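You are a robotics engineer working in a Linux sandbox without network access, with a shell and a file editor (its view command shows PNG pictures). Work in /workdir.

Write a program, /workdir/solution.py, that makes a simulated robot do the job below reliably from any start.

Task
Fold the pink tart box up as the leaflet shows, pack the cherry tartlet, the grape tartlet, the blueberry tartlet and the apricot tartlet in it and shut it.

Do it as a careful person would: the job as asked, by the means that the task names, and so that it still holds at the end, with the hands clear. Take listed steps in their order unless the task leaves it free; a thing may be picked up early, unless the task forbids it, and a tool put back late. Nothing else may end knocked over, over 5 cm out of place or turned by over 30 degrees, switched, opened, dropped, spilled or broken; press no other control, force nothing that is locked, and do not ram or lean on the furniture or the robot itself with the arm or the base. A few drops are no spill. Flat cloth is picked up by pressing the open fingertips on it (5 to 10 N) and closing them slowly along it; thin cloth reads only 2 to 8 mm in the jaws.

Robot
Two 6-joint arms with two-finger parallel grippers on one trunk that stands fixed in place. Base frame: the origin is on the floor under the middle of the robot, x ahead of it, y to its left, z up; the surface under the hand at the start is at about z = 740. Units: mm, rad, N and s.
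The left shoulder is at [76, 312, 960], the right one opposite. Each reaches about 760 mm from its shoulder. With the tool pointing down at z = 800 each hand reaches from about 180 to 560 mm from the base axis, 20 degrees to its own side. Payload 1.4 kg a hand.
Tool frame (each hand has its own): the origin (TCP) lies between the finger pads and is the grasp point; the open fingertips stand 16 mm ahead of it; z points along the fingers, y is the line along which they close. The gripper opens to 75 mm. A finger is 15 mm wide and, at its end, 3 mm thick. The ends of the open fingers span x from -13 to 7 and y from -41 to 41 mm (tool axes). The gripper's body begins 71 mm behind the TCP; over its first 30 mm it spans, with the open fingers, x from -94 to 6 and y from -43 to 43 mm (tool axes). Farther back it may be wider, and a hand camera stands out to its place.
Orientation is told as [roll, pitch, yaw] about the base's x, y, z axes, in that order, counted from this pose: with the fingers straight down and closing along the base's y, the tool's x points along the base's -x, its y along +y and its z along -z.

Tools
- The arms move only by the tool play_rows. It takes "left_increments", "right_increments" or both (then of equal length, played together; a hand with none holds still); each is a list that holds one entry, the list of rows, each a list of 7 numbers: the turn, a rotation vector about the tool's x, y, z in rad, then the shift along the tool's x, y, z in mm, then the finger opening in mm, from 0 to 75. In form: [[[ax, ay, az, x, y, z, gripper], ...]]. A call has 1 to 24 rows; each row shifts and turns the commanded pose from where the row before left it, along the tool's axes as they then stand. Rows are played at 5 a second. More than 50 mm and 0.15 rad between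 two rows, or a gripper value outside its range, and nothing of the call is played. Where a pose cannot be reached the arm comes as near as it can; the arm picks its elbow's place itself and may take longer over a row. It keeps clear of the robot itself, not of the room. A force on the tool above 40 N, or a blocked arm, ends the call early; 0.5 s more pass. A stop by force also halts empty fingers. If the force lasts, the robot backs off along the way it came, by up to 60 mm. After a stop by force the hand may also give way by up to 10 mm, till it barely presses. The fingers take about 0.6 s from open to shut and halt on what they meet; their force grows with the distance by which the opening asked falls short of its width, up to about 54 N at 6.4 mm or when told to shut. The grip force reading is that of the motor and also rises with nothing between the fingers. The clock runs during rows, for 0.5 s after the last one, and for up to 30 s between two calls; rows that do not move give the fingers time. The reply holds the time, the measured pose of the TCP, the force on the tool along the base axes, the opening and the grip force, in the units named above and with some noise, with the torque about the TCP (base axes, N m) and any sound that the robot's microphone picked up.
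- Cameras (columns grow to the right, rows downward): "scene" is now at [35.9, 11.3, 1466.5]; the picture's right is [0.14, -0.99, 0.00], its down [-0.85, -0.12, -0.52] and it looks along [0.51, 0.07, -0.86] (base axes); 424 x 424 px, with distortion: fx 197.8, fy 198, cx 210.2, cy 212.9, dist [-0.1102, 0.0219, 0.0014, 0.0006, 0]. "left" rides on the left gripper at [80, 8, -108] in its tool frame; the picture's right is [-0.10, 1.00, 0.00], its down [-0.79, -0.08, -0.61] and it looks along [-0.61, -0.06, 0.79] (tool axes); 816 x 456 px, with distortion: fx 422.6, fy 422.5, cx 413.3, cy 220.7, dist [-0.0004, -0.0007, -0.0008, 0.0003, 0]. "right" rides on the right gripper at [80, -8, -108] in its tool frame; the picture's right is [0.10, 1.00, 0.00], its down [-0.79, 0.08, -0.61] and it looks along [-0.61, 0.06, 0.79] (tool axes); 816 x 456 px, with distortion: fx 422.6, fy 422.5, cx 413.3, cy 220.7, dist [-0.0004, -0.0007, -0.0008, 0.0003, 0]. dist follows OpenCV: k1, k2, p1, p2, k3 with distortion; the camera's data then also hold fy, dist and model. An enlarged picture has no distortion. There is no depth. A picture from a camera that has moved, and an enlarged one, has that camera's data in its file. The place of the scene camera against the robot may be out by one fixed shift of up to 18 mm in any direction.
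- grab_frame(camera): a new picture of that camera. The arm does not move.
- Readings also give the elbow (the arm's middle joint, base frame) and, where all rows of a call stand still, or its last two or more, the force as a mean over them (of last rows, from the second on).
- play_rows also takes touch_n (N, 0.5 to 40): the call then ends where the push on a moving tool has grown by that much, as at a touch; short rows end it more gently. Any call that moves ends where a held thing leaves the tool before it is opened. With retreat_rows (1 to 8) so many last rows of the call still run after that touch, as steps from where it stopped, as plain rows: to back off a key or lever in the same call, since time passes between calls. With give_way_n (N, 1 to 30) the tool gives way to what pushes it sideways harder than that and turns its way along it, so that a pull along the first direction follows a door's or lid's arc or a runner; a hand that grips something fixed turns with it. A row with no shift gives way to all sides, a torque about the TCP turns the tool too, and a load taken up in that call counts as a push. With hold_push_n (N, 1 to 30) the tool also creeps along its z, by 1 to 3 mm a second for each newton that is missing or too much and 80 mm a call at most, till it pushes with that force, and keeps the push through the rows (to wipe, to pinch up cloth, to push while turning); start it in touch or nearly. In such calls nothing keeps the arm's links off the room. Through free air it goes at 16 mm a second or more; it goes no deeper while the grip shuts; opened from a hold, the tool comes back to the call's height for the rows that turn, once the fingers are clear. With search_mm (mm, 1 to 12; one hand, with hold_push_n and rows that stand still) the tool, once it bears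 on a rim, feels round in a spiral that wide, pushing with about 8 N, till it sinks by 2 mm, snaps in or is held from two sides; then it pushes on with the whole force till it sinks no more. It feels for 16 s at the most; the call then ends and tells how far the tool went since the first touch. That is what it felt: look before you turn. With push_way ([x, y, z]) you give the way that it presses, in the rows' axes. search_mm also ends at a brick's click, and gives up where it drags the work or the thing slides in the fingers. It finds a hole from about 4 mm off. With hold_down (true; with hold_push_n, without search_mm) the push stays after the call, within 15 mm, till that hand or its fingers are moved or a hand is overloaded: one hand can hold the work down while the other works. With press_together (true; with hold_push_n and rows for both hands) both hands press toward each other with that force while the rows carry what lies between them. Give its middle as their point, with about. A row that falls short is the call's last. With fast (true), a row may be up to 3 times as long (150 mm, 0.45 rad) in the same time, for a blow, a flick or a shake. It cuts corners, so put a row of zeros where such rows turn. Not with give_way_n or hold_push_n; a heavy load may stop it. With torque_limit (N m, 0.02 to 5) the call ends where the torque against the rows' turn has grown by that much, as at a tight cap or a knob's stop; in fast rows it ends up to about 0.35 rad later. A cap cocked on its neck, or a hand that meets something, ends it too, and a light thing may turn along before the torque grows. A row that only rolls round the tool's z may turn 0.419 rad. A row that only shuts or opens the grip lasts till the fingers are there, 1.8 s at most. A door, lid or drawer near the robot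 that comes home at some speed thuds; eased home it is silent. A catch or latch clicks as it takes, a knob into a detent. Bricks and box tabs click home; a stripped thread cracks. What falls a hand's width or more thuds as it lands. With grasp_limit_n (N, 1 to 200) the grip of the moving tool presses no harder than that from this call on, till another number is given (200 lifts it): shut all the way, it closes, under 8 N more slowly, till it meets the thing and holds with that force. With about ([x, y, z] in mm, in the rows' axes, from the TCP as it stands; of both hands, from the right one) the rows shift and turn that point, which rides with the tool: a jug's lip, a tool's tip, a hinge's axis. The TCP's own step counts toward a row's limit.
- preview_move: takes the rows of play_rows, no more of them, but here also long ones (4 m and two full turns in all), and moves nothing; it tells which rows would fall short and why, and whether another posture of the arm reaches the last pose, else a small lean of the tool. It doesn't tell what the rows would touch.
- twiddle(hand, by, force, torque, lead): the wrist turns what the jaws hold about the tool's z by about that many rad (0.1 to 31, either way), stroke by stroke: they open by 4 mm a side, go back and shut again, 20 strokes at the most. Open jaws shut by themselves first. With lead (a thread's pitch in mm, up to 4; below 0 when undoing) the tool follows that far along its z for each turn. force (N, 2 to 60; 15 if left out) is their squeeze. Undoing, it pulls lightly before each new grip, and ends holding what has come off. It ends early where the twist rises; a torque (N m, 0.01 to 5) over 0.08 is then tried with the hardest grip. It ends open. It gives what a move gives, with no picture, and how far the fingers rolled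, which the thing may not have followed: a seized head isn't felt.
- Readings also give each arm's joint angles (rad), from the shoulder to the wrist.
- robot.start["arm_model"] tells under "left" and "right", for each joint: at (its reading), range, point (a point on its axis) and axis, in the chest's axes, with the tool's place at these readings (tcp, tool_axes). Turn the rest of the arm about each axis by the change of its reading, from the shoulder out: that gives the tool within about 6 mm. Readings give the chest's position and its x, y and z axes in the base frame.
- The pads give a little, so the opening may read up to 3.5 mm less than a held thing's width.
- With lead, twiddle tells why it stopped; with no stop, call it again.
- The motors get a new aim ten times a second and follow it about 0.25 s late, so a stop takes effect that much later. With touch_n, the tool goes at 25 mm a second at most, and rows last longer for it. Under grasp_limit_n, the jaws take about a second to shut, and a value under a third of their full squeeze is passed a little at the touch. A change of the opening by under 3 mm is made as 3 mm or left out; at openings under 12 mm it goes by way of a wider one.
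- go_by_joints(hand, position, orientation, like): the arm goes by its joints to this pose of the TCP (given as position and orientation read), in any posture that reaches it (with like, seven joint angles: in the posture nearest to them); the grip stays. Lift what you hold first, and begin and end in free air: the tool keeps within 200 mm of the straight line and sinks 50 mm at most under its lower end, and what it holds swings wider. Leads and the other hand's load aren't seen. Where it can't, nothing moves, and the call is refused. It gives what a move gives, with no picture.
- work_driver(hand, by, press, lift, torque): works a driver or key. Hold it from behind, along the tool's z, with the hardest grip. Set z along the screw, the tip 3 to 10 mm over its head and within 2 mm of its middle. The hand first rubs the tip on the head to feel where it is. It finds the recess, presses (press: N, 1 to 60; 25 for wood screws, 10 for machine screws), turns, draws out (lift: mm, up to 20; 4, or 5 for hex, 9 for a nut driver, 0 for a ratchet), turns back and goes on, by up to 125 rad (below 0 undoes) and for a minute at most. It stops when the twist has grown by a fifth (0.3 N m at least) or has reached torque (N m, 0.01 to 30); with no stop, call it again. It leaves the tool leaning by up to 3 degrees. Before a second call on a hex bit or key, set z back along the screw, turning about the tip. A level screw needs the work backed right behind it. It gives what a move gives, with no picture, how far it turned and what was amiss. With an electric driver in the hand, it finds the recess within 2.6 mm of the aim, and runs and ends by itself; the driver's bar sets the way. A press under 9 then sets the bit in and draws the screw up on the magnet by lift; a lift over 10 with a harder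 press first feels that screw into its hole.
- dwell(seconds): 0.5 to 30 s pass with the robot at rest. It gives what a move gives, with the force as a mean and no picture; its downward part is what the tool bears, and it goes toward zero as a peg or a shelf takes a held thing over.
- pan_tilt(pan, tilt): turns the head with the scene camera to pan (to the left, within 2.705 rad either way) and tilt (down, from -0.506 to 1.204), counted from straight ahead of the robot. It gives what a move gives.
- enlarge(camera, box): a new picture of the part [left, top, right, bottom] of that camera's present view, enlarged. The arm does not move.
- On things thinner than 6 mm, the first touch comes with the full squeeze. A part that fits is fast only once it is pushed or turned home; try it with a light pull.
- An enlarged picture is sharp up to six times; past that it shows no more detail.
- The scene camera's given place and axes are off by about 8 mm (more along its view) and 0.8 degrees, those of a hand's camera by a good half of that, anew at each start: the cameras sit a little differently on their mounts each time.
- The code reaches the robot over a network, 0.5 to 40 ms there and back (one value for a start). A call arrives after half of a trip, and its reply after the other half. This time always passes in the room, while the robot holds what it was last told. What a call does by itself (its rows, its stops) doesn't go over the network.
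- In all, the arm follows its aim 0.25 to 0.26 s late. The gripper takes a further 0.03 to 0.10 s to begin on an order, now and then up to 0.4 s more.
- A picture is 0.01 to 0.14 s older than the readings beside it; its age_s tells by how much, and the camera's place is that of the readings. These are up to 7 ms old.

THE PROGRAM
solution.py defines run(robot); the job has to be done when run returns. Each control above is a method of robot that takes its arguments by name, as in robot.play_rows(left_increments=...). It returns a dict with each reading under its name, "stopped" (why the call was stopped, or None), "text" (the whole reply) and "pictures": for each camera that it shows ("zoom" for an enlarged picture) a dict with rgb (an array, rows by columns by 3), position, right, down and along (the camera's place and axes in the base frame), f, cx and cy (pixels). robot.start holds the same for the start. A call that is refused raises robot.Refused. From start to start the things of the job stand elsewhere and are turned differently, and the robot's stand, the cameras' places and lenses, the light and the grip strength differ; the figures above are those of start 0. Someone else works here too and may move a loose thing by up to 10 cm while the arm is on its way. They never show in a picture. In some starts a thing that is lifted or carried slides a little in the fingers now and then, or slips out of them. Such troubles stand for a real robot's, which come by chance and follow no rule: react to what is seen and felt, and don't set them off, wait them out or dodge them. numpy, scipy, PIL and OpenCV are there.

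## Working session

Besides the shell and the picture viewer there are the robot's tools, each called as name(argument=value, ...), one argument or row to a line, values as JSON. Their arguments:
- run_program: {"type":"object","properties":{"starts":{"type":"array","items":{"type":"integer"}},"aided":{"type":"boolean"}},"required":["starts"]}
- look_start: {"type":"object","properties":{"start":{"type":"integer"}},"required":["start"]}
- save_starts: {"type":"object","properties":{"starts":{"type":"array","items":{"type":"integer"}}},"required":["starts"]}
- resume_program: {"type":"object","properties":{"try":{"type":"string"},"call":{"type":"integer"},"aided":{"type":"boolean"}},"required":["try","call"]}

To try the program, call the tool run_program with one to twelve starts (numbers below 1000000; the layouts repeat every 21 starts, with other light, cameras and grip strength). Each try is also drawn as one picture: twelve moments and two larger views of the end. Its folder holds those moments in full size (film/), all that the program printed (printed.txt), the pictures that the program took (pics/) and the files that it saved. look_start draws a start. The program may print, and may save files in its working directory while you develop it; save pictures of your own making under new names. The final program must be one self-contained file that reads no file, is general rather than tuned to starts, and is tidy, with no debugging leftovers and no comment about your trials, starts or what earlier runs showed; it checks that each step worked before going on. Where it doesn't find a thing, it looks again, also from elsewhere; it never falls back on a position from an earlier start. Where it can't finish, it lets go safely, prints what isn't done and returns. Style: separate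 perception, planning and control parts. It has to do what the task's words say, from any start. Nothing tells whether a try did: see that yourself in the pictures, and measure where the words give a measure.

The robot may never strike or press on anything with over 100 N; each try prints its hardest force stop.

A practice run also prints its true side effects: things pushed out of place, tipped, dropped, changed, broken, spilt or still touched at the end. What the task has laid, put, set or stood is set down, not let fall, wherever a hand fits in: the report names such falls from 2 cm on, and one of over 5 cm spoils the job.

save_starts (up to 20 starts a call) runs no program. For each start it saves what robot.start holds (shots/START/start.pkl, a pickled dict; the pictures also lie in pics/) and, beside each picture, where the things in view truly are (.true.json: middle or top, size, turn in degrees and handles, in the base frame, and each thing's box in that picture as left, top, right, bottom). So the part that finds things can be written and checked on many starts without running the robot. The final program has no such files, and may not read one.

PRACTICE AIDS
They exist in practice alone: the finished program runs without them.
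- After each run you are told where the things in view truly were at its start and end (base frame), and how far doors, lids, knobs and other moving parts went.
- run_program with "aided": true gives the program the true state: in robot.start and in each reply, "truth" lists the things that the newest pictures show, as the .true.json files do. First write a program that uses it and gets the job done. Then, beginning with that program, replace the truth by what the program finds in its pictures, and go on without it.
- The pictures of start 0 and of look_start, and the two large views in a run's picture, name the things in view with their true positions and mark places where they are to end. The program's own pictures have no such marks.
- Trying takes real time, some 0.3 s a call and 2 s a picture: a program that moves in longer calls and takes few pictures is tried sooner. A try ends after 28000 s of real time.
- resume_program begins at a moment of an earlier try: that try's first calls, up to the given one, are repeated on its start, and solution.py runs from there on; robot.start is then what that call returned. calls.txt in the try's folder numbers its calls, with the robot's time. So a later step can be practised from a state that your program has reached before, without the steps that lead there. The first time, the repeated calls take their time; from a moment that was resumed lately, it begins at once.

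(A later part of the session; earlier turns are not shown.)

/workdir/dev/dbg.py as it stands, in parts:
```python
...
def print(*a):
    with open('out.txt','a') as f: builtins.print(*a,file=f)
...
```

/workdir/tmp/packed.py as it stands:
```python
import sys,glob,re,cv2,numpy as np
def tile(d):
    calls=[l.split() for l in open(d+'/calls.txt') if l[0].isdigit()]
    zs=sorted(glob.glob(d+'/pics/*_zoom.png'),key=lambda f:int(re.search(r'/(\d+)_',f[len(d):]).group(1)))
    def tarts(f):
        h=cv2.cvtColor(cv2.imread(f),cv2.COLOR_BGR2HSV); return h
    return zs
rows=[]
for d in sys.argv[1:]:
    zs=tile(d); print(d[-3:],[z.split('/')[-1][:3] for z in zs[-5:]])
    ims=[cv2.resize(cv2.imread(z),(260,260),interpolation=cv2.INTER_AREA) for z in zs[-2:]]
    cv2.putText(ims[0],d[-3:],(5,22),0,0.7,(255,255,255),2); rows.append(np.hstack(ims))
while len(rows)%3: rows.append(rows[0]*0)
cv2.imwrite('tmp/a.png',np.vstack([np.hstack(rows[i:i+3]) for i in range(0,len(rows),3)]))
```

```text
truly, at the start (base frame, mm): pink tart box middle [460.0, -141.0, 742.0], turned 180.0 degrees; cherry tartlet middle [408.0, 332.0, 762.0], turned -96.0 degrees; grape tartlet middle [399.0, 246.0, 762.0], turned -73.0 degrees; blueberry tartlet middle [507.0, 321.0, 762.0], turned -50.0 degrees; apricot tartlet middle [498.0, 236.0, 762.0], turned -27.0 degrees; pink tart box right front ear middle [354.0, -29.0, 741.0], turned to 0.0 degrees (shut 90.0, open 0.0); pastry board middle [453.0, 284.0, 746.0], turned -96.0 degrees; pink tart box right side middle [354.0, -141.0, 742.0], turned to -0.0 degrees (shut 90.0, open 0.0); pink tart box front wall middle [460.0, -30.0, 741.0], turned to 0.0 degrees (shut 90.0, open 0.0); pink tart box wall top middle [460.0, -2.0, 741.0],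 turned to -0.0 degrees (shut 90.0, open 0.0); pink tart box inner wall middle [460.0, 25.0, 741.0], turned to -0.0 degrees (shut 90.0, open 0.0); pink tart box right back ear middle [354.0, -252.0, 742.0], turned to -0.0 degrees (shut 90.0, open 0.0); pink tart box back wall middle [460.0, -253.0, 742.0], turned to -0.0 degrees (shut 90.0, open 0.0); pink tart box left front ear middle [566.0, -29.0, 741.0], turned to 0.0 degrees (shut 90.0, open 0.0); pink tart box left side middle [566.0, -142.0, 742.0], turned to -0.0 degrees (shut 90.0, open 0.0); pink tart box right lid wing middle [364.0, -362.0, 741.0], turned to 0.0 degrees (shut 90.0, open 0.0)
truly, at the end (base frame, mm): pink tart box middle [366.0, -125.0, 741.0], turned -176.0 degrees; pink tart box right back ear middle [318.0, -212.0, 766.0], turned to 89.5 degrees (shut 90.0, open 0.0); pink tart box back wall middle [372.0, -212.0, 766.0], turned to 87.6 degrees (shut 90.0, open 0.0); pastry board middle [453.0, 284.0, 746.0], turned -96.0 degrees; pink tart box right lid wing middle [291.0, -134.0, 768.0], turned to 94.6 degrees (shut 90.0, open 0.0); pink tart box right side middle [285.0, -130.0, 766.0], turned to 90.3 degrees (shut 90.0, open 0.0); pink tart box lid middle [367.0, -132.0, 787.0], turned to 94.7 degrees (shut 90.0, open 0.0); pink tart box left lid wing middle [443.0, -124.0, 768.0], turned to 90.6 degrees (shut 90.0, open 0.0); pink tart box left side middle [447.0, -119.0, 766.0], turned to 89.7 degrees (shut 90.0, open 0.0); pink tart box right front ear middle [308.0, -45.0, 766.0], turned to 89.6 degrees (shut 90.0, open 0.0); pink tart box wall top middle [360.0, -41.0, 790.0], turned to 91.6 degrees (shut 90.0, open 0.0); pink tart box lid flap middle [361.0, -50.0, 764.0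], turned to 84.9 degrees (shut 90.0, open 0.0); pink tart box inner wall middle [360.0, -45.0, 766.0], turned to 87.6 degrees (shut 90.0, open 0.0)
truly, parts that move: pink tart box right front ear turns from 90 (shut) to 0 (open) degrees: 0 at the start, -78 to 148.8 on the way, 89.6 at the end; pink tart box right side turns from 90 (shut) to 0 (open) degrees: -0 at the start, -0 to 160.8 on the way, 90.3 at the end; pink tart box front wall turns from 90 (shut) to 0 (open) degrees: 0 at the start, -0.3 to 91.3 on the way, 89.4 at the end; pink tart box wall top turns from 90 (shut) to 0 (open) degrees: -0 at the start, -0.2 to 98.5 on the way, 91.6 at the end; pink tart box inner wall turns from 90 (shut) to 0 (open) degrees: -0 at the start, -0 to 110.2 on the way, 87.6 at the end; pink tart box right back ear turns from 90 (shut) to 0 (open) degrees: -0 at the start, -77.9 to 154 on the way, 89.5 at the end; pink tart box back wall turns from 90 (shut) to 0 (open) degrees: -0 at the start, -0.5 to 90.5 on the way, 87.6 at the end; pink tart box left front ear turns from 90 (shut) to 0 (open) degrees: 0 at the start, -18.2 to 149 on the way, 89.6 at the end
The box is folded, packed and shut.

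start 250: the program ran to its end; ended at 1105 s after 708 calls; force stops 0; side effects: none; picture: runs/112_start250/film.png
truly, at the start (base frame, mm): pink tart box middle [460.0, -191.0, 742.0], turned 180.0 degrees; cherry tartlet middle [291.0, 106.0, 762.0], turned -17.0 degrees; pink tart box inside top [460.0, -193.0, 743.0], turned 180.0 degrees; grape tartlet middle [374.0, 82.0, 762.0], turned 6.0 degrees; blueberry tartlet middle [320.0, 202.0, 762.0], turned 29.0 degrees; apricot tartlet middle [403.0, 177.0, 762.0], turned 52.0 degrees; pink tart box right side middle [354.0, -191.0, 742.0], turned to -0.0 degrees (shut 90.0, open 0.0); pink tart box right front ear middle [354.0, -79.0, 741.0], turned to 0.0 degrees (shut 90.0, open 0.0); pink tart box front wall middle [460.0, -80.0, 741.0], turned to 0.0 degrees (shut 90.0, open 0.0); pink tart box right back ear middle [354.0, -302.0, 742.0], turned to -0.0 degrees (shut 90.0, open 0.0); pink tart box wall top middle [460.0, -52.0, 741.0], turned to -0.0 degrees (shut 90.0, open 0.0); pink tart box back wall middle [460.0, -303.0, 742.0], turned to -0.0 degrees (shut 90.0, open 0.0); pink tart box inner wall middle [460.0, -25.0, 741.0], turned to -0.0 degrees (shut 90.0, open 0.0); pastry board middle [347.0, 142.0, 746.0], turned -17.0 degrees; pink tart box left side middle [566.0, -192.0, 742.0], turned to -0.0 degrees (shut 90.0, open 0.0); pink tart box left front ear middle [566.0, -79.0, 741.0], turned to 0.0 degrees (shut 90.0, open 0.0)
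truly, at the end (base frame, mm): pink tart box middle [367.0, -153.0, 741.0], turned 177.0 degrees; pink tart box right back ear middle [309.0, -234.0, 766.0], turned to 89.4 degrees (shut 90.0, open 0.0); pink tart box back wall middle [363.0, -241.0, 766.0], turned to 87.6 degrees (shut 90.0, open 0.0); pink tart box right lid wing middle [291.0, -154.0, 768.0], turned to 94.1 degrees (shut 90.0, open 0.0); pink tart box right side middle [286.0, -149.0, 766.0], turned to 90.0 degrees (shut 90.0, open 0.0); pink tart box lid middle [367.0, -160.0, 787.0], turned to 94.7 degrees (shut 90.0, open 0.0); pastry board middle [347.0, 142.0, 746.0], turned -17.0 degrees; pink tart box left lid wing middle [444.0, -161.0, 768.0], turned to 90.1 degrees (shut 90.0, open 0.0); pink tart box left side middle [449.0, -157.0, 766.0], turned to 89.7 degrees (shut 90.0, open 0.0); pink tart box right front ear middle [319.0, -67.0, 766.0], turned to 89.6 degrees (shut 90.0, open 0.0); pink tart box wall top middle [371.0, -70.0, 790.0], turned to 92.0 degrees (shut 90.0, open 0.0); pink tart box lid flap middle [371.0, -78.0, 764.0], turned to 85.0 degrees (shut 90.0, open 0.0); pink tart box inner wall middle [371.0, -74.0, 766.0], turned to 87.2 degrees (shut 90.0, open 0.0); pink tart box front wall middle [371.0, -66.0, 766.0], turned to 89.4 degrees (shut 90.0, open 0.0)
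truly, parts that move: pink tart box right side turns from 90 (shut) to 0 (open) degrees: -0 at the start, -0 to 160.6 on the way, 90 at the end; pink tart box right front ear turns from 90 (shut) to 0 (open) degrees: 0 at the start, -77.6 to 157.1 on the way, 89.6 at the end; pink tart box front wall turns from 90 (shut) to 0 (open) degrees: 0 at the start, 0 to 90.9 on the way, 89.4 at the end; pink tart box right back ear turns from 90 (shut) to 0 (open) degrees: -0 at the start, -77.5 to 154 on the way, 89.4 at the end; pink tart box wall top turns from 90 (shut) to 0 (open) degrees: -0 at the start, -0.2 to 98.4 on the way, 92 at the end; pink tart box back wall turns from 90 (shut) to 0 (open) degrees: -0 at the start, -1.2 to 90.5 on the way, 87.6 at the end; pink tart box inner wall turns from 90 (shut) to 0 (open) degrees: -0 at the start, -0 to 111.2 on the way, 87.2 at the end; pink tart box left side turns from 90 (shut) to 0 (open) degrees: -0 at the start, -0 to 144 on the way, 89.7 at the end
The box is folded, packed and shut.

start 251: the program ran to its end; ended at 1090 s after 703 calls; force stops 0; side effects: none; picture: runs/112_start251/film.png
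truly, at the start (base frame, mm): pink tart box middle [460.0, -254.0, 742.0], turned -180.0 degrees; cherry tartlet middle [418.0, 32.0, 762.0], turned 80.0 degrees; pink tart box inside top [460.0, -256.0, 743.0], turned -180.0 degrees; grape tartlet middle [432.0, 117.0, 762.0], turned 103.0 degrees; blueberry tartlet middle [319.0, 49.0, 762.0], turned 126.0 degrees; apricot tartlet middle [334.0, 134.0, 762.0], turned 149.0 degrees; pink tart box right side middle [354.0, -254.0, 742.0], turned to -0.0 degrees (shut 90.0, open 0.0); pink tart box right front ear middle [354.0, -142.0, 741.0], turned to 0.0 degrees (shut 90.0, open 0.0); pink tart box right back ear middle [354.0, -365.0, 742.0], turned to -0.0 degrees (shut 90.0, open 0.0); pink tart box front wall middle [460.0, -143.0, 741.0], turned to 0.0 degrees (shut 90.0, open 0.0); pink tart box wall top middle [460.0, -115.0, 741.0], turned to -0.0 degrees (shut 90.0, open 0.0); pink tart box inner wall middle [460.0, -87.0, 741.0], turned to -0.0 degrees (shut 90.0, open 0.0); pink tart box back wall middle [460.0, -365.0, 742.0], turned to -0.0 degrees (shut 90.0, open 0.0); pink tart box left side middle [566.0, -254.0, 742.0], turned to -0.0 degrees (shut 90.0, open 0.0); pink tart box left front ear middle [566.0, -141.0, 741.0], turned to 0.0 degrees (shut 90.0, open 0.0); pink tart box right lid wing middle [364.0, -475.0, 741.0], turned to 0.0 degrees (shut 90.0, open 0.0)
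truly, at the end (base frame, mm): pink tart box middle [381.0, -130.0, 741.0], turned -179.0 degrees; pink tart box inside top [381.0, -132.0, 743.0], turned -179.0 degrees; pink tart box right back ear middle [329.0, -214.0, 765.0], turned to 89.5 degrees (shut 90.0, open 0.0); pink tart box back wall middle [383.0, -218.0, 766.0], turned to 87.7 degrees (shut 90.0, open 0.0); pink tart box right lid wing middle [306.0, -136.0, 768.0], turned to 96.6 degrees (shut 90.0, open 0.0); pink tart box right side middle [300.0, -132.0, 766.0], turned to 91.0 degrees (shut 90.0, open 0.0); pink tart box lid middle [381.0, -137.0, 787.0], turned to 94.6 degrees (shut 90.0, open 0.0); pastry board middle [375.0, 89.0, 746.0], turned 83.0 degrees; pink tart box left lid wing middle [458.0, -133.0, 768.0], turned to 90.7 degrees (shut 90.0, open 0.0); pink tart box left side middle [463.0, -129.0, 766.0], turned to 89.6 degrees (shut 90.0, open 0.0); pink tart box wall top middle [379.0, -47.0, 791.0], turned to 90.6 degrees (shut 90.0, open 0.0); pink tart box lid flap middle [380.0, -55.0, 764.0], turned to 85.1 degrees (shut 90.0, open 0.0); pink tart box inner wall middle [380.0, -50.0, 766.0], turned to 88.6 degrees (shut 90.0, open 0.0)
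truly, parts that move: pink tart box right side turns from 90 (shut) to 0 (open) degrees: -0 at the start, -0 to 160.5 on the way, 91 at the end; pink tart box right front ear turns from 90 (shut) to 0 (open) degrees: 0 at the start, -77.3 to 155.7 on the way, 89.6 at the end; pink tart box right back ear turns from 90 (shut) to 0 (open) degrees: -0 at the start, -77.3 to 153 on the way, 89.5 at the end; pink tart box front wall turns from 90 (shut) to 0 (open) degrees: 0 at the start, 0 to 91.4 on the way, 89.4 at the end; pink tart box wall top turns from 90 (shut) to 0 (open) degrees: -0 at the start, -0.2 to 97.6 on the way, 90.6 at the end; pink tart box inner wall turns from 90 (shut) to 0 (open) degrees: -0 at the start, -0 to 110.2 on the way, 88.6 at the end; pink tart box back wall turns from 90 (shut) to 0 (open) degrees: -0 at the start, -0.6 to 90.5 on the way, 87.7 at the end; pink tart box left side turns from 90 (shut) to 0 (open) degrees: -0 at the start, -0 to 143 on the way, 89.6 at the end
Moving the grape tartlet: the left arm cannot reach [347. -96. 829.].
The box is folded, packed and shut.

start 252: the program ran to its end; ended at 1087 s after 690 calls; force stops 1, the hardest at 40 N; side effects: none; picture: runs/112_start252/film.png
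truly, at the start (base frame, mm): pink tart box middle [360.0, -191.0, 742.0], turned 180.0 degrees; cherry tartlet middle [362.0, 165.0, 762.0], turned -51.0 degrees; pink tart box inside top [360.0, -193.0, 743.0], turned 180.0 degrees; grape tartlet middle [415.0, 98.0, 762.0], turned -28.0 degrees; blueberry tartlet middle [440.0, 228.0, 762.0], turned -5.0 degrees; apricot tartlet middle [494.0, 160.0, 762.0], turned 18.0 degrees; pink tart box right side middle [254.0, -191.0, 742.0], turned to -0.0 degrees (shut 90.0, open 0.0); pink tart box right front ear middle [254.0, -79.0, 741.0], turned to 0.0 degrees (shut 90.0, open 0.0); pink tart box front wall middle [360.0, -80.0, 741.0], turned to 0.0 degrees (shut 90.0, open 0.0); pink tart box wall top middle [360.0, -52.0, 741.0], turned to -0.0 degrees (shut 90.0, open 0.0); pink tart box inner wall middle [360.0, -25.0, 741.0], turned to -0.0 degrees (shut 90.0, open 0.0); pink tart box right back ear middle [254.0, -302.0, 742.0], turned to -0.0 degrees (shut 90.0, open 0.0); pink tart box back wall middle [360.0, -303.0, 742.0], turned to -0.0 degrees (shut 90.0, open 0.0); pink tart box left side middle [466.0, -191.0, 742.0], turned to -0.0 degrees (shut 90.0, open 0.0); pink tart box left front ear middle [466.0, -79.0, 741.0], turned to 0.0 degrees (shut 90.0, open 0.0); pink tart box left back ear middle [466.0, -302.0, 742.0], turned to -0.0 degrees (shut 90.0, open 0.0)
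truly, at the end (base frame, mm): pink tart box middle [372.0, -132.0, 741.0], turned 179.0 degrees; pink tart box right back ear middle [318.0, -215.0, 765.0], turned to 89.5 degrees (shut 90.0, open 0.0); pink tart box back wall middle [371.0, -220.0, 766.0], turned to 87.6 degrees (shut 90.0, open 0.0); pink tart box right lid wing middle [296.0, -136.0, 768.0], turned to 91.7 degrees (shut 90.0, open 0.0); pink tart box right side middle [291.0, -131.0, 766.0], turned to 91.0 degrees (shut 90.0, open 0.0); pink tart box lid middle [372.0, -139.0, 787.0], turned to 94.7 degrees (shut 90.0, open 0.0); pastry board middle [428.0, 163.0, 746.0], turned -51.0 degrees; pink tart box left lid wing middle [449.0, -137.0, 768.0], turned to 89.8 degrees (shut 90.0, open 0.0); pink tart box left side middle [454.0, -133.0, 766.0], turned to 90.2 degrees (shut 90.0, open 0.0); pink tart box right front ear middle [321.0, -48.0, 766.0], turned to 89.6 degrees (shut 90.0, open 0.0); pink tart box wall top middle [373.0, -48.0, 790.0], turned to 90.9 degrees (shut 90.0, open 0.0); pink tart box lid flap middle [373.0, -57.0, 764.0], turned to 85.0 degrees (shut 90.0, open 0.0); pink tart box inner wall middle [373.0, -52.0, 766.0], turned to 88.3 degrees (shut 90.0, open 0.0); pink tart box front wall middle [373.0, -45.0, 766.0], turned to 89.4 degrees (shut 90.0, open 0.0)
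truly, parts that move: pink tart box right side turns from 90 (shut) to 0 (open) degrees: -0 at the start, -0 to 160.9 on the way, 91 at the end; pink tart box right front ear turns from 90 (shut) to 0 (open) degrees: 0 at the start, -78.6 to 150.9 on the way, 89.6 at the end; pink tart box front wall turns from 90 (shut) to 0 (open) degrees: 0 at the start, 0 to 91.2 on the way, 89.4 at the end; pink tart box wall top turns from 90 (shut) to 0 (open) degrees: -0 at the start, -0.2 to 98.5 on the way, 90.9 at the end; pink tart box inner wall turns from 90 (shut) to 0 (open) degrees: -0 at the start, -0 to 110.5 on the way, 88.3 at the end; pink tart box right back ear turns from 90 (shut) to 0 (open) degrees: -0 at the start, -78.5 to 155.1 on the way, 89.5 at the end; pink tart box back wall turns from 90 (shut) to 0 (open) degrees: -0 at the start, -0.7 to 90.5 on the way, 87.6 at the end; pink tart box left side turns from 90 (shut) to 0 (open) degrees: -0 at the start, -0 to 144.6 on the way, 90.2 at the end
Carrying the apricot tartlet: something is in the way.
The box is folded, packed and shut.

start 253: the program ran to its end; ended at 1066 s after 655 calls; force stops 0; side effects: none; picture: runs/112_start253/film.png
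truly, at the start (base frame, mm): pink tart box middle [460.0, -191.0, 742.0], turned 180.0 degrees; cherry tartlet middle [558.0, 253.0, 762.0], turned 159.0 degrees; pink tart box inside top [460.0, -193.0, 743.0], turned 180.0 degrees; grape tartlet middle [478.0, 283.0, 762.0], turned -178.0 degrees; blueberry tartlet middle [523.0, 160.0, 762.0], turned -155.0 degrees; apricot tartlet middle [442.0, 190.0, 762.0], turned -132.0 degrees; pink tart box right side middle [354.0, -191.0, 742.0], turned to -0.0 degrees (shut 90.0, open 0.0); pink tart box right front ear middle [354.0, -79.0, 741.0], turned to 0.0 degrees (shut 90.0, open 0.0); pastry board middle [500.0, 222.0, 746.0], turned 159.0 degrees; pink tart box front wall middle [460.0, -80.0, 741.0], turned to 0.0 degrees (shut 90.0, open 0.0); pink tart box right back ear middle [354.0, -302.0, 742.0], turned to -0.0 degrees (shut 90.0, open 0.0); pink tart box wall top middle [460.0, -52.0, 741.0], turned to -0.0 degrees (shut 90.0, open 0.0); pink tart box inner wall middle [460.0, -25.0, 741.0], turned to -0.0 degrees (shut 90.0, open 0.0); pink tart box back wall middle [460.0, -303.0, 742.0], turned to -0.0 degrees (shut 90.0, open 0.0); pink tart box left side middle [566.0, -192.0, 742.0], turned to -0.0 degrees (shut 90.0, open 0.0); pink tart box left front ear middle [566.0, -79.0, 741.0], turned to 0.0 degrees (shut 90.0, open 0.0)
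truly, at the end (base frame, mm): pink tart box middle [386.0, -125.0, 741.0], turned -180.0 degrees; pink tart box right back ear middle [332.0, -209.0, 766.0], turned to 89.5 degrees (shut 90.0, open 0.0); pink tart box back wall middle [386.0, -213.0, 766.0], turned to 87.6 degrees (shut 90.0, open 0.0); pink tart box right lid wing middle [310.0, -130.0, 768.0], turned to 95.2 degrees (shut 90.0, open 0.0); pink tart box right side middle [304.0, -126.0, 766.0], turned to 90.3 degrees (shut 90.0, open 0.0); pink tart box lid middle [386.0, -132.0, 787.0], turned to 94.7 degrees (shut 90.0, open 0.0); pastry board middle [500.0, 222.0, 746.0], turned 159.0 degrees; pink tart box left lid wing middle [463.0, -130.0, 768.0], turned to 88.7 degrees (shut 90.0, open 0.0); pink tart box left side middle [467.0, -125.0, 766.0], turned to 89.6 degrees (shut 90.0, open 0.0); pink tart box right front ear middle [333.0, -42.0, 766.0], turned to 89.6 degrees (shut 90.0, open 0.0); pink tart box wall top middle [385.0, -42.0, 791.0], turned to 90.0 degrees (shut 90.0, open 0.0); pink tart box lid flap middle [385.0, -50.0, 764.0], turned to 85.0 degrees (shut 90.0, open 0.0); pink tart box inner wall middle [385.0, -46.0, 766.0], turned to 89.2 degrees (shut 90.0, open 0.0)
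truly, parts that move: pink tart box right side turns from 90 (shut) to 0 (open) degrees: -0 at the start, -0 to 161 on the way, 90.3 at the end; pink tart box right front ear turns from 90 (shut) to 0 (open) degrees: 0 at the start, -78.8 to 154.5 on the way, 89.6 at the end; pink tart box front wall turns from 90 (shut) to 0 (open) degrees: 0 at the start, 0 to 90.7 on the way, 89.4 at the end; pink tart box right back ear turns from 90 (shut) to 0 (open) degrees: -0 at the start, -78.8 to 152.8 on the way, 89.5 at the end; pink tart box wall top turns from 90 (shut) to 0 (open) degrees: -0 at the start, -0.2 to 98.1 on the way, 90 at the end; pink tart box inner wall turns from 90 (shut) to 0 (open) degrees: -0 at the start, -0 to 107.5 on the way, 89.2 at the end; pink tart box back wall turns from 90 (shut) to 0 (open) degrees: -0 at the start, -0.7 to 90.5 on the way, 87.6 at the end; pink tart box left side turns from 90 (shut) to 0 (open) degrees: -0 at the start, -0 to 142.5 on the way, 89.6 at the end
The box is folded, packed and shut.

start 254: the program ran to its end; ended at 1195 s after 755 calls; force stops 0; side effects: none; picture: runs/112_start254/film.png
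truly, at the start (base frame, mm): pink tart box middle [460.0, -191.0, 742.0], turned 180.0 degrees; cherry tartlet middle [446.0, 250.0, 762.0], turned 151.0 degrees; pink tart box inside top [460.0, -193.0, 743.0], turned 180.0 degrees; grape tartlet middle [370.0, 292.0, 762.0], turned 174.0 degrees; blueberry tartlet middle [398.0, 163.0, 762.0], turned -163.0 degrees; apricot tartlet middle [323.0, 204.0, 762.0], turned -140.0 degrees; pastry board middle [384.0, 227.0, 746.0], turned 151.0 degrees; pink tart box right front ear middle [354.0, -79.0, 741.0], turned to 0.0 degrees (shut 90.0, open 0.0); pink tart box right side middle [354.0, -191.0, 742.0], turned to -0.0 degrees (shut 90.0, open 0.0); pink tart box front wall middle [460.0, -80.0, 741.0], turned to 0.0 degrees (shut 90.0, open 0.0); pink tart box wall top middle [460.0, -52.0, 741.0], turned to -0.0 degrees (shut 90.0, open 0.0); pink tart box inner wall middle [460.0, -25.0, 741.0], turned to -0.0 degrees (shut 90.0, open 0.0); pink tart box right back ear middle [354.0, -302.0, 742.0], turned to -0.0 degrees (shut 90.0, open 0.0); pink tart box back wall middle [460.0, -303.0, 742.0], turned to -0.0 degrees (shut 90.0, open 0.0); pink tart box left front ear middle [566.0, -79.0, 741.0], turned to 0.0 degrees (shut 90.0, open 0.0); pink tart box left side middle [566.0, -192.0, 742.0], turned to -0.0 degrees (shut 90.0, open 0.0)
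truly, at the end (base frame, mm): pink tart box middle [373.0, -126.0, 741.0], turned -180.0 degrees; pink tart box inside top [373.0, -128.0, 743.0], turned -180.0 degrees; pink tart box right back ear middle [320.0, -210.0, 766.0], turned to 89.4 degrees (shut 90.0, open 0.0); pastry board middle [386.0, 227.0, 746.0], turned 151.0 degrees; pink tart box back wall middle [374.0, -214.0, 766.0], turned to 87.6 degrees (shut 90.0, open 0.0); pink tart box right lid wing middle [298.0, -131.0, 768.0], turned to 95.3 degrees (shut 90.0, open 0.0); pink tart box right side middle [292.0, -127.0, 766.0], turned to 89.7 degrees (shut 90.0, open 0.0); pink tart box lid middle [373.0, -133.0, 787.0], turned to 94.7 degrees (shut 90.0, open 0.0); pink tart box left lid wing middle [450.0, -131.0, 768.0], turned to 90.5 degrees (shut 90.0, open 0.0); pink tart box left side middle [455.0, -126.0, 766.0], turned to 89.6 degrees (shut 90.0, open 0.0); pink tart box wall top middle [373.0, -43.0, 790.0], turned to 90.7 degrees (shut 90.0, open 0.0)
truly, parts that move: pink tart box right front ear turns from 90 (shut) to 0 (open) degrees: 0 at the start, -78.9 to 155.8 on the way, 89.6 at the end; pink tart box right side turns from 90 (shut) to 0 (open) degrees: -0 at the start, -0 to 161.6 on the way, 89.7 at the end; pink tart box front wall turns from 90 (shut) to 0 (open) degrees: 0 at the start, 0 to 90.6 on the way, 89.4 at the end; pink tart box wall top turns from 90 (shut) to 0 (open) degrees: -0 at the start, -0.2 to 98.5 on the way, 90.7 at the end; pink tart box inner wall turns from 90 (shut) to 0 (open) degrees: -0 at the start, -0 to 110.8 on the way, 88.5 at the end; pink tart box right back ear turns from 90 (shut) to 0 (open) degrees: -0 at the start, -78.9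 to 151 on the way, 89.4 at the end; pink tart box back wall turns from 90 (shut) to 0 (open) degrees: -0 at the start, -0.8 to 90.5 on the way, 87.6 at the end; pink tart box left front ear turns from 90 (shut) to 0 (open) degrees: 0 at the start, -18.8 to 155.9 on the way, 89.6 at the end
The box is folded, packed and shut.

start 255: the program ran to its end; ended at 1108 s after 695 calls; force stops 0; side effects: none; picture: runs/112_start255/film.png
truly, at the start (base frame, mm): pink tart box middle [410.0, -191.0, 742.0], turned 180.0 degrees; cherry tartlet middle [357.0, 312.0, 762.0], turned -152.0 degrees; pink tart box inside top [410.0, -193.0, 743.0], turned 180.0 degrees; grape tartlet middle [281.0, 271.0, 762.0], turned -129.0 degrees; blueberry tartlet middle [405.0, 224.0, 762.0], turned -106.0 degrees; apricot tartlet middle [329.0, 183.0, 762.0], turned -83.0 degrees; pastry board middle [343.0, 248.0, 746.0], turned -152.0 degrees; pink tart box right front ear middle [304.0, -79.0, 741.0], turned to 0.0 degrees (shut 90.0, open 0.0); pink tart box right side middle [304.0, -191.0, 742.0], turned to -0.0 degrees (shut 90.0, open 0.0); pink tart box wall top middle [410.0, -52.0, 741.0], turned to -0.0 degrees (shut 90.0, open 0.0); pink tart box front wall middle [410.0, -80.0, 741.0], turned to 0.0 degrees (shut 90.0, open 0.0); pink tart box inner wall middle [410.0, -25.0, 741.0], turned to -0.0 degrees (shut 90.0, open 0.0); pink tart box right back ear middle [304.0, -302.0, 742.0], turned to -0.0 degrees (shut 90.0, open 0.0); pink tart box left front ear middle [516.0, -79.0, 741.0], turned to 0.0 degrees (shut 90.0, open 0.0); pink tart box back wall middle [410.0, -303.0, 742.0], turned to -0.0 degrees (shut 90.0, open 0.0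); pink tart box left side middle [516.0, -192.0, 742.0], turned to -0.0 degrees (shut 90.0, open 0.0)
truly, at the end (base frame, mm): pink tart box middle [372.0, -137.0, 741.0], turned 178.0 degrees; pink tart box right back ear middle [315.0, -218.0, 766.0], turned to 89.5 degrees (shut 90.0, open 0.0); pastry board middle [344.0, 248.0, 746.0], turned -151.0 degrees; pink tart box back wall middle [368.0, -224.0, 766.0], turned to 87.7 degrees (shut 90.0, open 0.0); pink tart box right lid wing middle [297.0, -138.0, 768.0], turned to 96.8 degrees (shut 90.0, open 0.0); pink tart box right side middle [291.0, -133.0, 766.0], turned to 90.1 degrees (shut 90.0, open 0.0); pink tart box lid middle [372.0, -144.0, 787.0], turned to 94.6 degrees (shut 90.0, open 0.0); pink tart box left lid wing middle [449.0, -144.0, 768.0], turned to 89.9 degrees (shut 90.0, open 0.0); pink tart box left side middle [454.0, -140.0, 766.0], turned to 89.6 degrees (shut 90.0, open 0.0); pink tart box right front ear middle [323.0, -51.0, 766.0], turned to 89.6 degrees (shut 90.0, open 0.0); pink tart box wall top middle [375.0, -53.0, 790.0], turned to 92.1 degrees (shut 90.0, open 0.0); pink tart box lid flap middle [375.0, -61.0, 764.0], turned to 85.1 degrees (shut 90.0, open 0.0); pink tart box inner wall middle [375.0, -57.0, 766.0], turned to 87.1 degrees (shut 90.0, open 0.0); pink tart box front wall middle [376.0, -50.0, 766.0], turned to 89.4 degrees (shut 90.0, open 0.0)
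truly, parts that move: pink tart box right front ear turns from 90 (shut) to 0 (open) degrees: 0 at the start, -78 to 150.5 on the way, 89.6 at the end; pink tart box right side turns from 90 (shut) to 0 (open) degrees: -0 at the start, -0 to 160.9 on the way, 90.1 at the end; pink tart box wall top turns from 90 (shut) to 0 (open) degrees: -0 at the start, -0.2 to 98.3 on the way, 92.1 at the end; pink tart box front wall turns from 90 (shut) to 0 (open) degrees: 0 at the start, 0 to 90.9 on the way, 89.4 at the end; pink tart box inner wall turns from 90 (shut) to 0 (open) degrees: -0 at the start, -0 to 105.7 on the way, 87.1 at the end; pink tart box right back ear turns from 90 (shut) to 0 (open) degrees: -0 at the start, -78 to 151.3 on the way, 89.5 at the end; pink tart box left front ear turns from 90 (shut) to 0 (open) degrees: 0 at the start, -23.8 to 151.5 on the way, 89.6 at the end; pink tart box back wall turns from 90 (shut) to 0 (open) degrees: -0 at the start, -0.7 to 90.5 on the way, 87.7 at the end
The box is folded, packed and shut.

start 256: the program ran to its end; ended at 1071 s after 665 calls; force stops 0; side effects: none; picture: runs/112_start256/film.png
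truly, at the start (base frame, mm): pink tart box middle [410.0, -241.0, 742.0], turned 180.0 degrees; cherry tartlet middle [407.0, 191.0, 762.0], turned 151.0 degrees; pink tart box inside top [410.0, -243.0, 743.0], turned 180.0 degrees; grape tartlet middle [332.0, 232.0, 762.0], turned 174.0 degrees; blueberry tartlet middle [359.0, 103.0, 762.0], turned -163.0 degrees; apricot tartlet middle [284.0, 145.0, 762.0], turned -140.0 degrees; pastry board middle [345.0, 168.0, 746.0], turned 151.0 degrees; pink tart box right side middle [304.0, -241.0, 742.0], turned to -0.0 degrees (shut 90.0, open 0.0); pink tart box right front ear middle [304.0, -129.0, 741.0], turned to 0.0 degrees (shut 90.0, open 0.0); pink tart box front wall middle [410.0, -130.0, 741.0], turned to 0.0 degrees (shut 90.0, open 0.0); pink tart box wall top middle [410.0, -102.0, 741.0], turned to -0.0 degrees (shut 90.0, open 0.0); pink tart box inner wall middle [410.0, -75.0, 741.0], turned to -0.0 degrees (shut 90.0, open 0.0); pink tart box right back ear middle [304.0, -352.0, 742.0], turned to -0.0 degrees (shut 90.0, open 0.0); pink tart box back wall middle [410.0, -353.0, 742.0], turned to -0.0 degrees (shut 90.0, open 0.0); pink tart box left side middle [516.0, -242.0, 742.0], turned to -0.0 degrees (shut 90.0, open 0.0); pink tart box left front ear middle [516.0, -129.0, 741.0], turned to 0.0 degrees (shut 90.0, open 0.0)
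truly, at the end (base frame, mm): pink tart box middle [367.0, -133.0, 741.0], turned 179.0 degrees; pink tart box inside top [367.0, -135.0, 743.0], turned 179.0 degrees; pink tart box right back ear middle [312.0, -216.0, 766.0], turned to 89.4 degrees (shut 90.0, open 0.0); pink tart box back wall middle [366.0, -221.0, 766.0], turned to 87.6 degrees (shut 90.0, open 0.0); pastry board middle [345.0, 168.0, 746.0], turned 151.0 degrees; pink tart box right lid wing middle [292.0, -137.0, 768.0], turned to 95.1 degrees (shut 90.0, open 0.0); pink tart box right side middle [286.0, -132.0, 766.0], turned to 89.8 degrees (shut 90.0, open 0.0); pink tart box lid middle [367.0, -140.0, 787.0], turned to 94.7 degrees (shut 90.0, open 0.0); pink tart box left lid wing middle [444.0, -139.0, 768.0], turned to 90.6 degrees (shut 90.0, open 0.0); pink tart box left side middle [449.0, -134.0, 766.0], turned to 89.6 degrees (shut 90.0, open 0.0); pink tart box wall top middle [369.0, -50.0, 790.0], turned to 90.8 degrees (shut 90.0, open 0.0); pink tart box lid flap middle [368.0, -58.0, 764.0], turned to 84.9 degrees (shut 90.0, open 0.0); pink tart box inner wall middle [368.0, -53.0, 766.0], turned to 88.4 degrees (shut 90.0, open 0.0)
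truly, parts that move: pink tart box right side turns from 90 (shut) to 0 (open) degrees: -0 at the start, -0 to 161.2 on the way, 89.8 at the end; pink tart box right front ear turns from 90 (shut) to 0 (open) degrees: 0 at the start, -78.1 to 153.4 on the way, 89.6 at the end; pink tart box front wall turns from 90 (shut) to 0 (open) degrees: 0 at the start, -0.2 to 90.6 on the way, 89.4 at the end; pink tart box wall top turns from 90 (shut) to 0 (open) degrees: -0 at the start, -0.2 to 98.4 on the way, 90.8 at the end; pink tart box inner wall turns from 90 (shut) to 0 (open) degrees: -0 at the start, -0 to 111 on the way, 88.4 at the end; pink tart box right back ear turns from 90 (shut) to 0 (open) degrees: -0 at the start, -78.1 to 151.5 on the way, 89.4 at the end; pink tart box back wall turns from 90 (shut) to 0 (open) degrees: -0 at the start, -0.8 to 90.5 on the way, 87.6 at the end; pink tart box left side turns from 90 (shut) to 0 (open) degrees: -0 at the start, -0 to 143.2 on the way, 89.6 at the end
The box is folded, packed and shut.

start 260: the program ran to its end; ended at 1042 s after 648 calls; force stops 0; side effects: none; picture: runs/112_start260/film.png
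truly, at the start (base frame, mm): pink tart box middle [460.0, -191.0, 742.0], turned 180.0 degrees; cherry tartlet middle [449.0, 230.0, 762.0], turned 144.0 degrees; pink tart box inside top [460.0, -193.0, 743.0], turned 180.0 degrees; grape tartlet middle [380.0, 281.0, 762.0], turned 167.0 degrees; blueberry tartlet middle [390.0, 149.0, 762.0], turned -170.0 degrees; apricot tartlet middle [320.0, 200.0, 762.0], turned -147.0 degrees; pink tart box right front ear middle [354.0, -79.0, 741.0], turned to 0.0 degrees (shut 90.0, open 0.0); pink tart box right side middle [354.0, -191.0, 742.0], turned to -0.0 degrees (shut 90.0, open 0.0); pink tart box front wall middle [460.0, -80.0, 741.0], turned to 0.0 degrees (shut 90.0, open 0.0); pink tart box wall top middle [460.0, -52.0, 741.0], turned to -0.0 degrees (shut 90.0, open 0.0); pink tart box inner wall middle [460.0, -25.0, 741.0], turned to -0.0 degrees (shut 90.0, open 0.0); pastry board middle [385.0, 215.0, 746.0], turned 144.0 degrees; pink tart box right back ear middle [354.0, -302.0, 742.0], turned to -0.0 degrees (shut 90.0, open 0.0); pink tart box left front ear middle [566.0, -79.0, 741.0], turned to 0.0 degrees (shut 90.0, open 0.0); pink tart box back wall middle [460.0, -303.0, 742.0], turned to -0.0 degrees (shut 90.0, open 0.0); pink tart box left side middle [566.0, -191.0, 742.0], turned to -0.0 degrees (shut 90.0, open 0.0)
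truly, at the end (base frame, mm): pink tart box middle [380.0, -122.0, 741.0], turned 180.0 degrees; pink tart box right back ear middle [325.0, -205.0, 766.0], turned to 89.4 degrees (shut 90.0, open 0.0); pink tart box back wall middle [379.0, -209.0, 766.0], turned to 87.6 degrees (shut 90.0, open 0.0); pastry board middle [385.0, 215.0, 746.0], turned 144.0 degrees; pink tart box right lid wing middle [304.0, -126.0, 768.0], turned to 94.1 degrees (shut 90.0, open 0.0); pink tart box right side middle [298.0, -121.0, 766.0], turned to 89.8 degrees (shut 90.0, open 0.0); pink tart box lid middle [380.0, -129.0, 787.0], turned to 94.7 degrees (shut 90.0, open 0.0); pink tart box left lid wing middle [457.0, -127.0, 768.0], turned to 90.3 degrees (shut 90.0, open 0.0); pink tart box left side middle [461.0, -122.0, 766.0], turned to 89.6 degrees (shut 90.0, open 0.0); pink tart box right front ear middle [328.0, -38.0, 766.0], turned to 89.6 degrees (shut 90.0, open 0.0); pink tart box wall top middle [380.0, -38.0, 790.0], turned to 91.9 degrees (shut 90.0, open 0.0)
truly, parts that move: pink tart box right front ear turns from 90 (shut) to 0 (open) degrees: 0 at the start, -75.8 to 153.2 on the way, 89.6 at the end; pink tart box right side turns from 90 (shut) to 0 (open) degrees: -0 at the start, -0 to 160.3 on the way, 89.8 at the end; pink tart box front wall turns from 90 (shut) to 0 (open) degrees: 0 at the start, 0 to 91.2 on the way, 89.4 at the end; pink tart box wall top turns from 90 (shut) to 0 (open) degrees: -0 at the start, -0.2 to 98.4 on the way, 91.9 at the end; pink tart box inner wall turns from 90 (shut) to 0 (open) degrees: -0 at the start, -0 to 110.8 on the way, 87.3 at the end; pink tart box right back ear turns from 90 (shut) to 0 (open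) degrees: -0 at the start, -75.7 to 154.3 on the way, 89.4 at the end; pink tart box left front ear turns from 90 (shut) to 0 (open) degrees: 0 at the start, -21.3 to 151.3 on the way, 89.6 at the end; pink tart box back wall turns from 90 (shut) to 0 (open) degrees: -0 at the start, -0.7 to 90.5 on the way, 87.6 at the end
The box is folded, packed and shut.
```

```bash
cd /workdir && cmp solution.py bak/solution_112_final.py && cmp solution.py runs/112_start260/solution.py && echo SAME && python3 tmp/packed.py runs/112_*; python3 -c "
from PIL import Image; print(Image.open('/workdir/tmp/a.png').size)"; for s in 251 252 254; do echo "== $s"; cat runs/112_start$s/printed.txt | cut -c1-250; done; head -5 runs/112_start252/calls.txt; grep -i -n "stop" runs/112_start252/calls.txt | head
```

```text
SAME
246 ['521', '553', '569', '674', '746']
247 ['553', '588', '605', '703', '775']
248 ['512', '546', '559', '661', '730']
249 ['488', '523', '537', '636', '697']
250 ['524', '556', '571', '670', '765']
251 ['566', '618', '619', '672', '761']
252 ['520', '555', '571', '677', '748']
253 ['501', '536', '551', '644', '712']
254 ['577', '608', '628', '731', '814']
255 ['530', '565', '579', '683', '752']
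256 ['501', '537', '553', '656', '722']
260 ['479', '513', '531', '631', '704']
(1560, 1040)
== 251
Moving the grape tartlet: the left arm cannot reach [347. -96. 829.].
The box is folded, packed and shut.
== 252
Carrying the apricot tartlet: something is in the way.
The box is folded, packed and shut.
== 254
The box is folded, packed and shut.
1 0.9 s go_by_joints
2 2.4 s go_by_joints
3 3.5 s pan_tilt
4 3.5 s grab_frame
5 3.6 s enlarge
```

View /workdir/tmp/a.png

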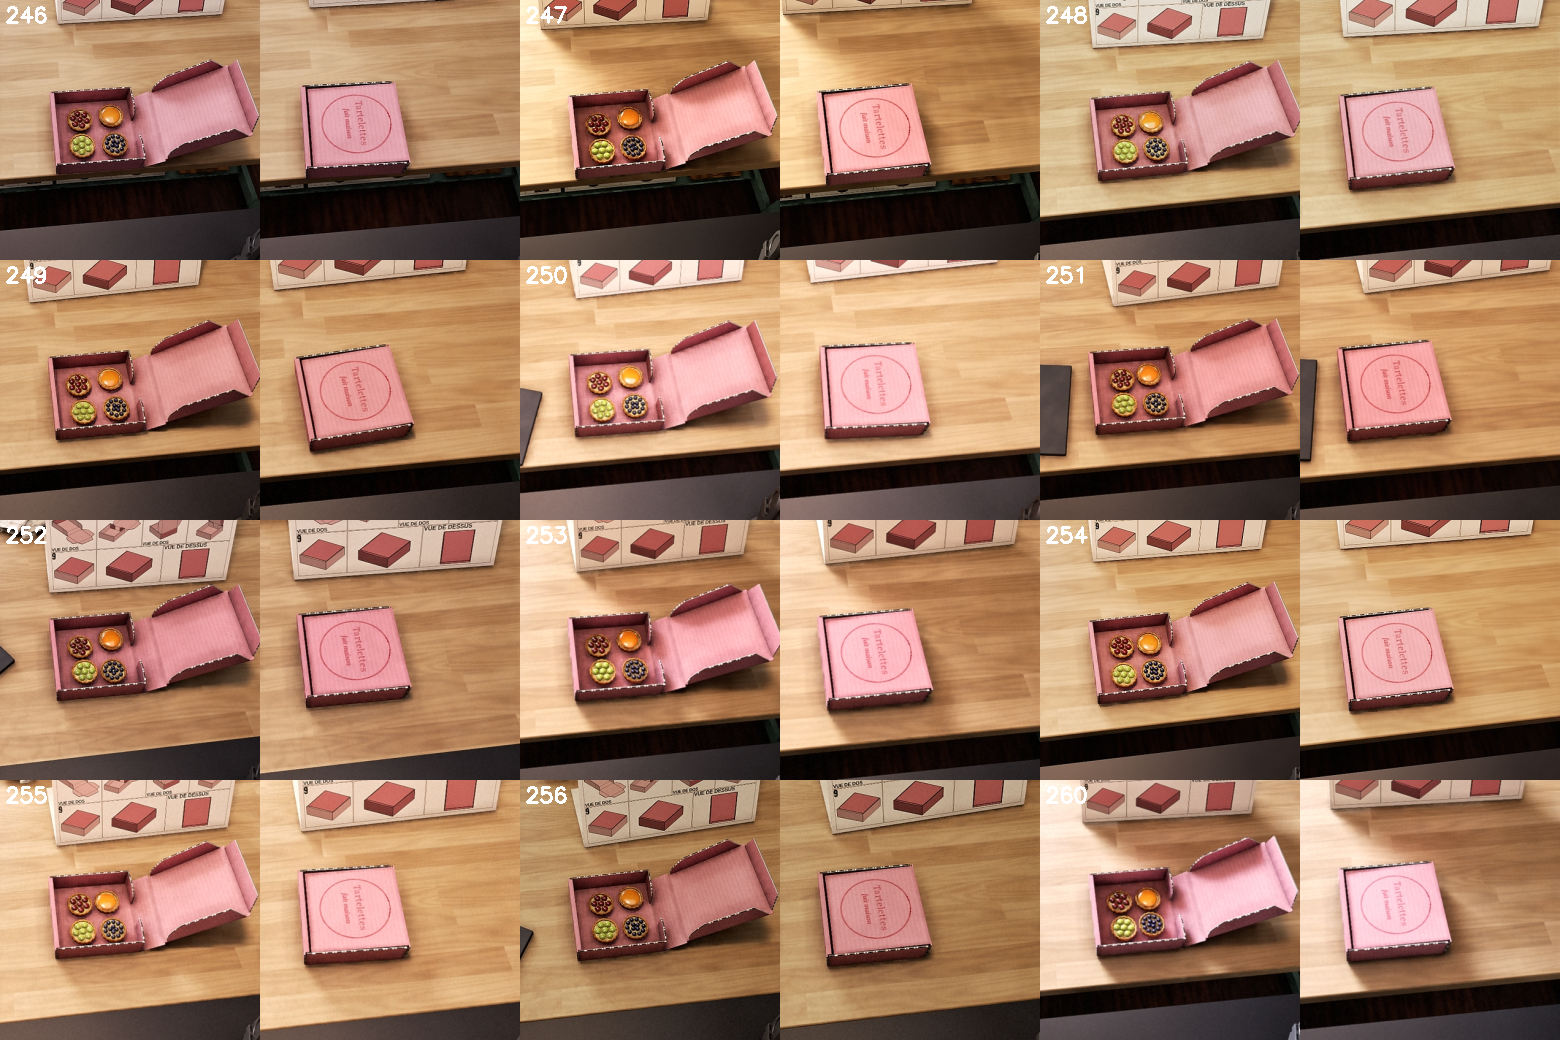

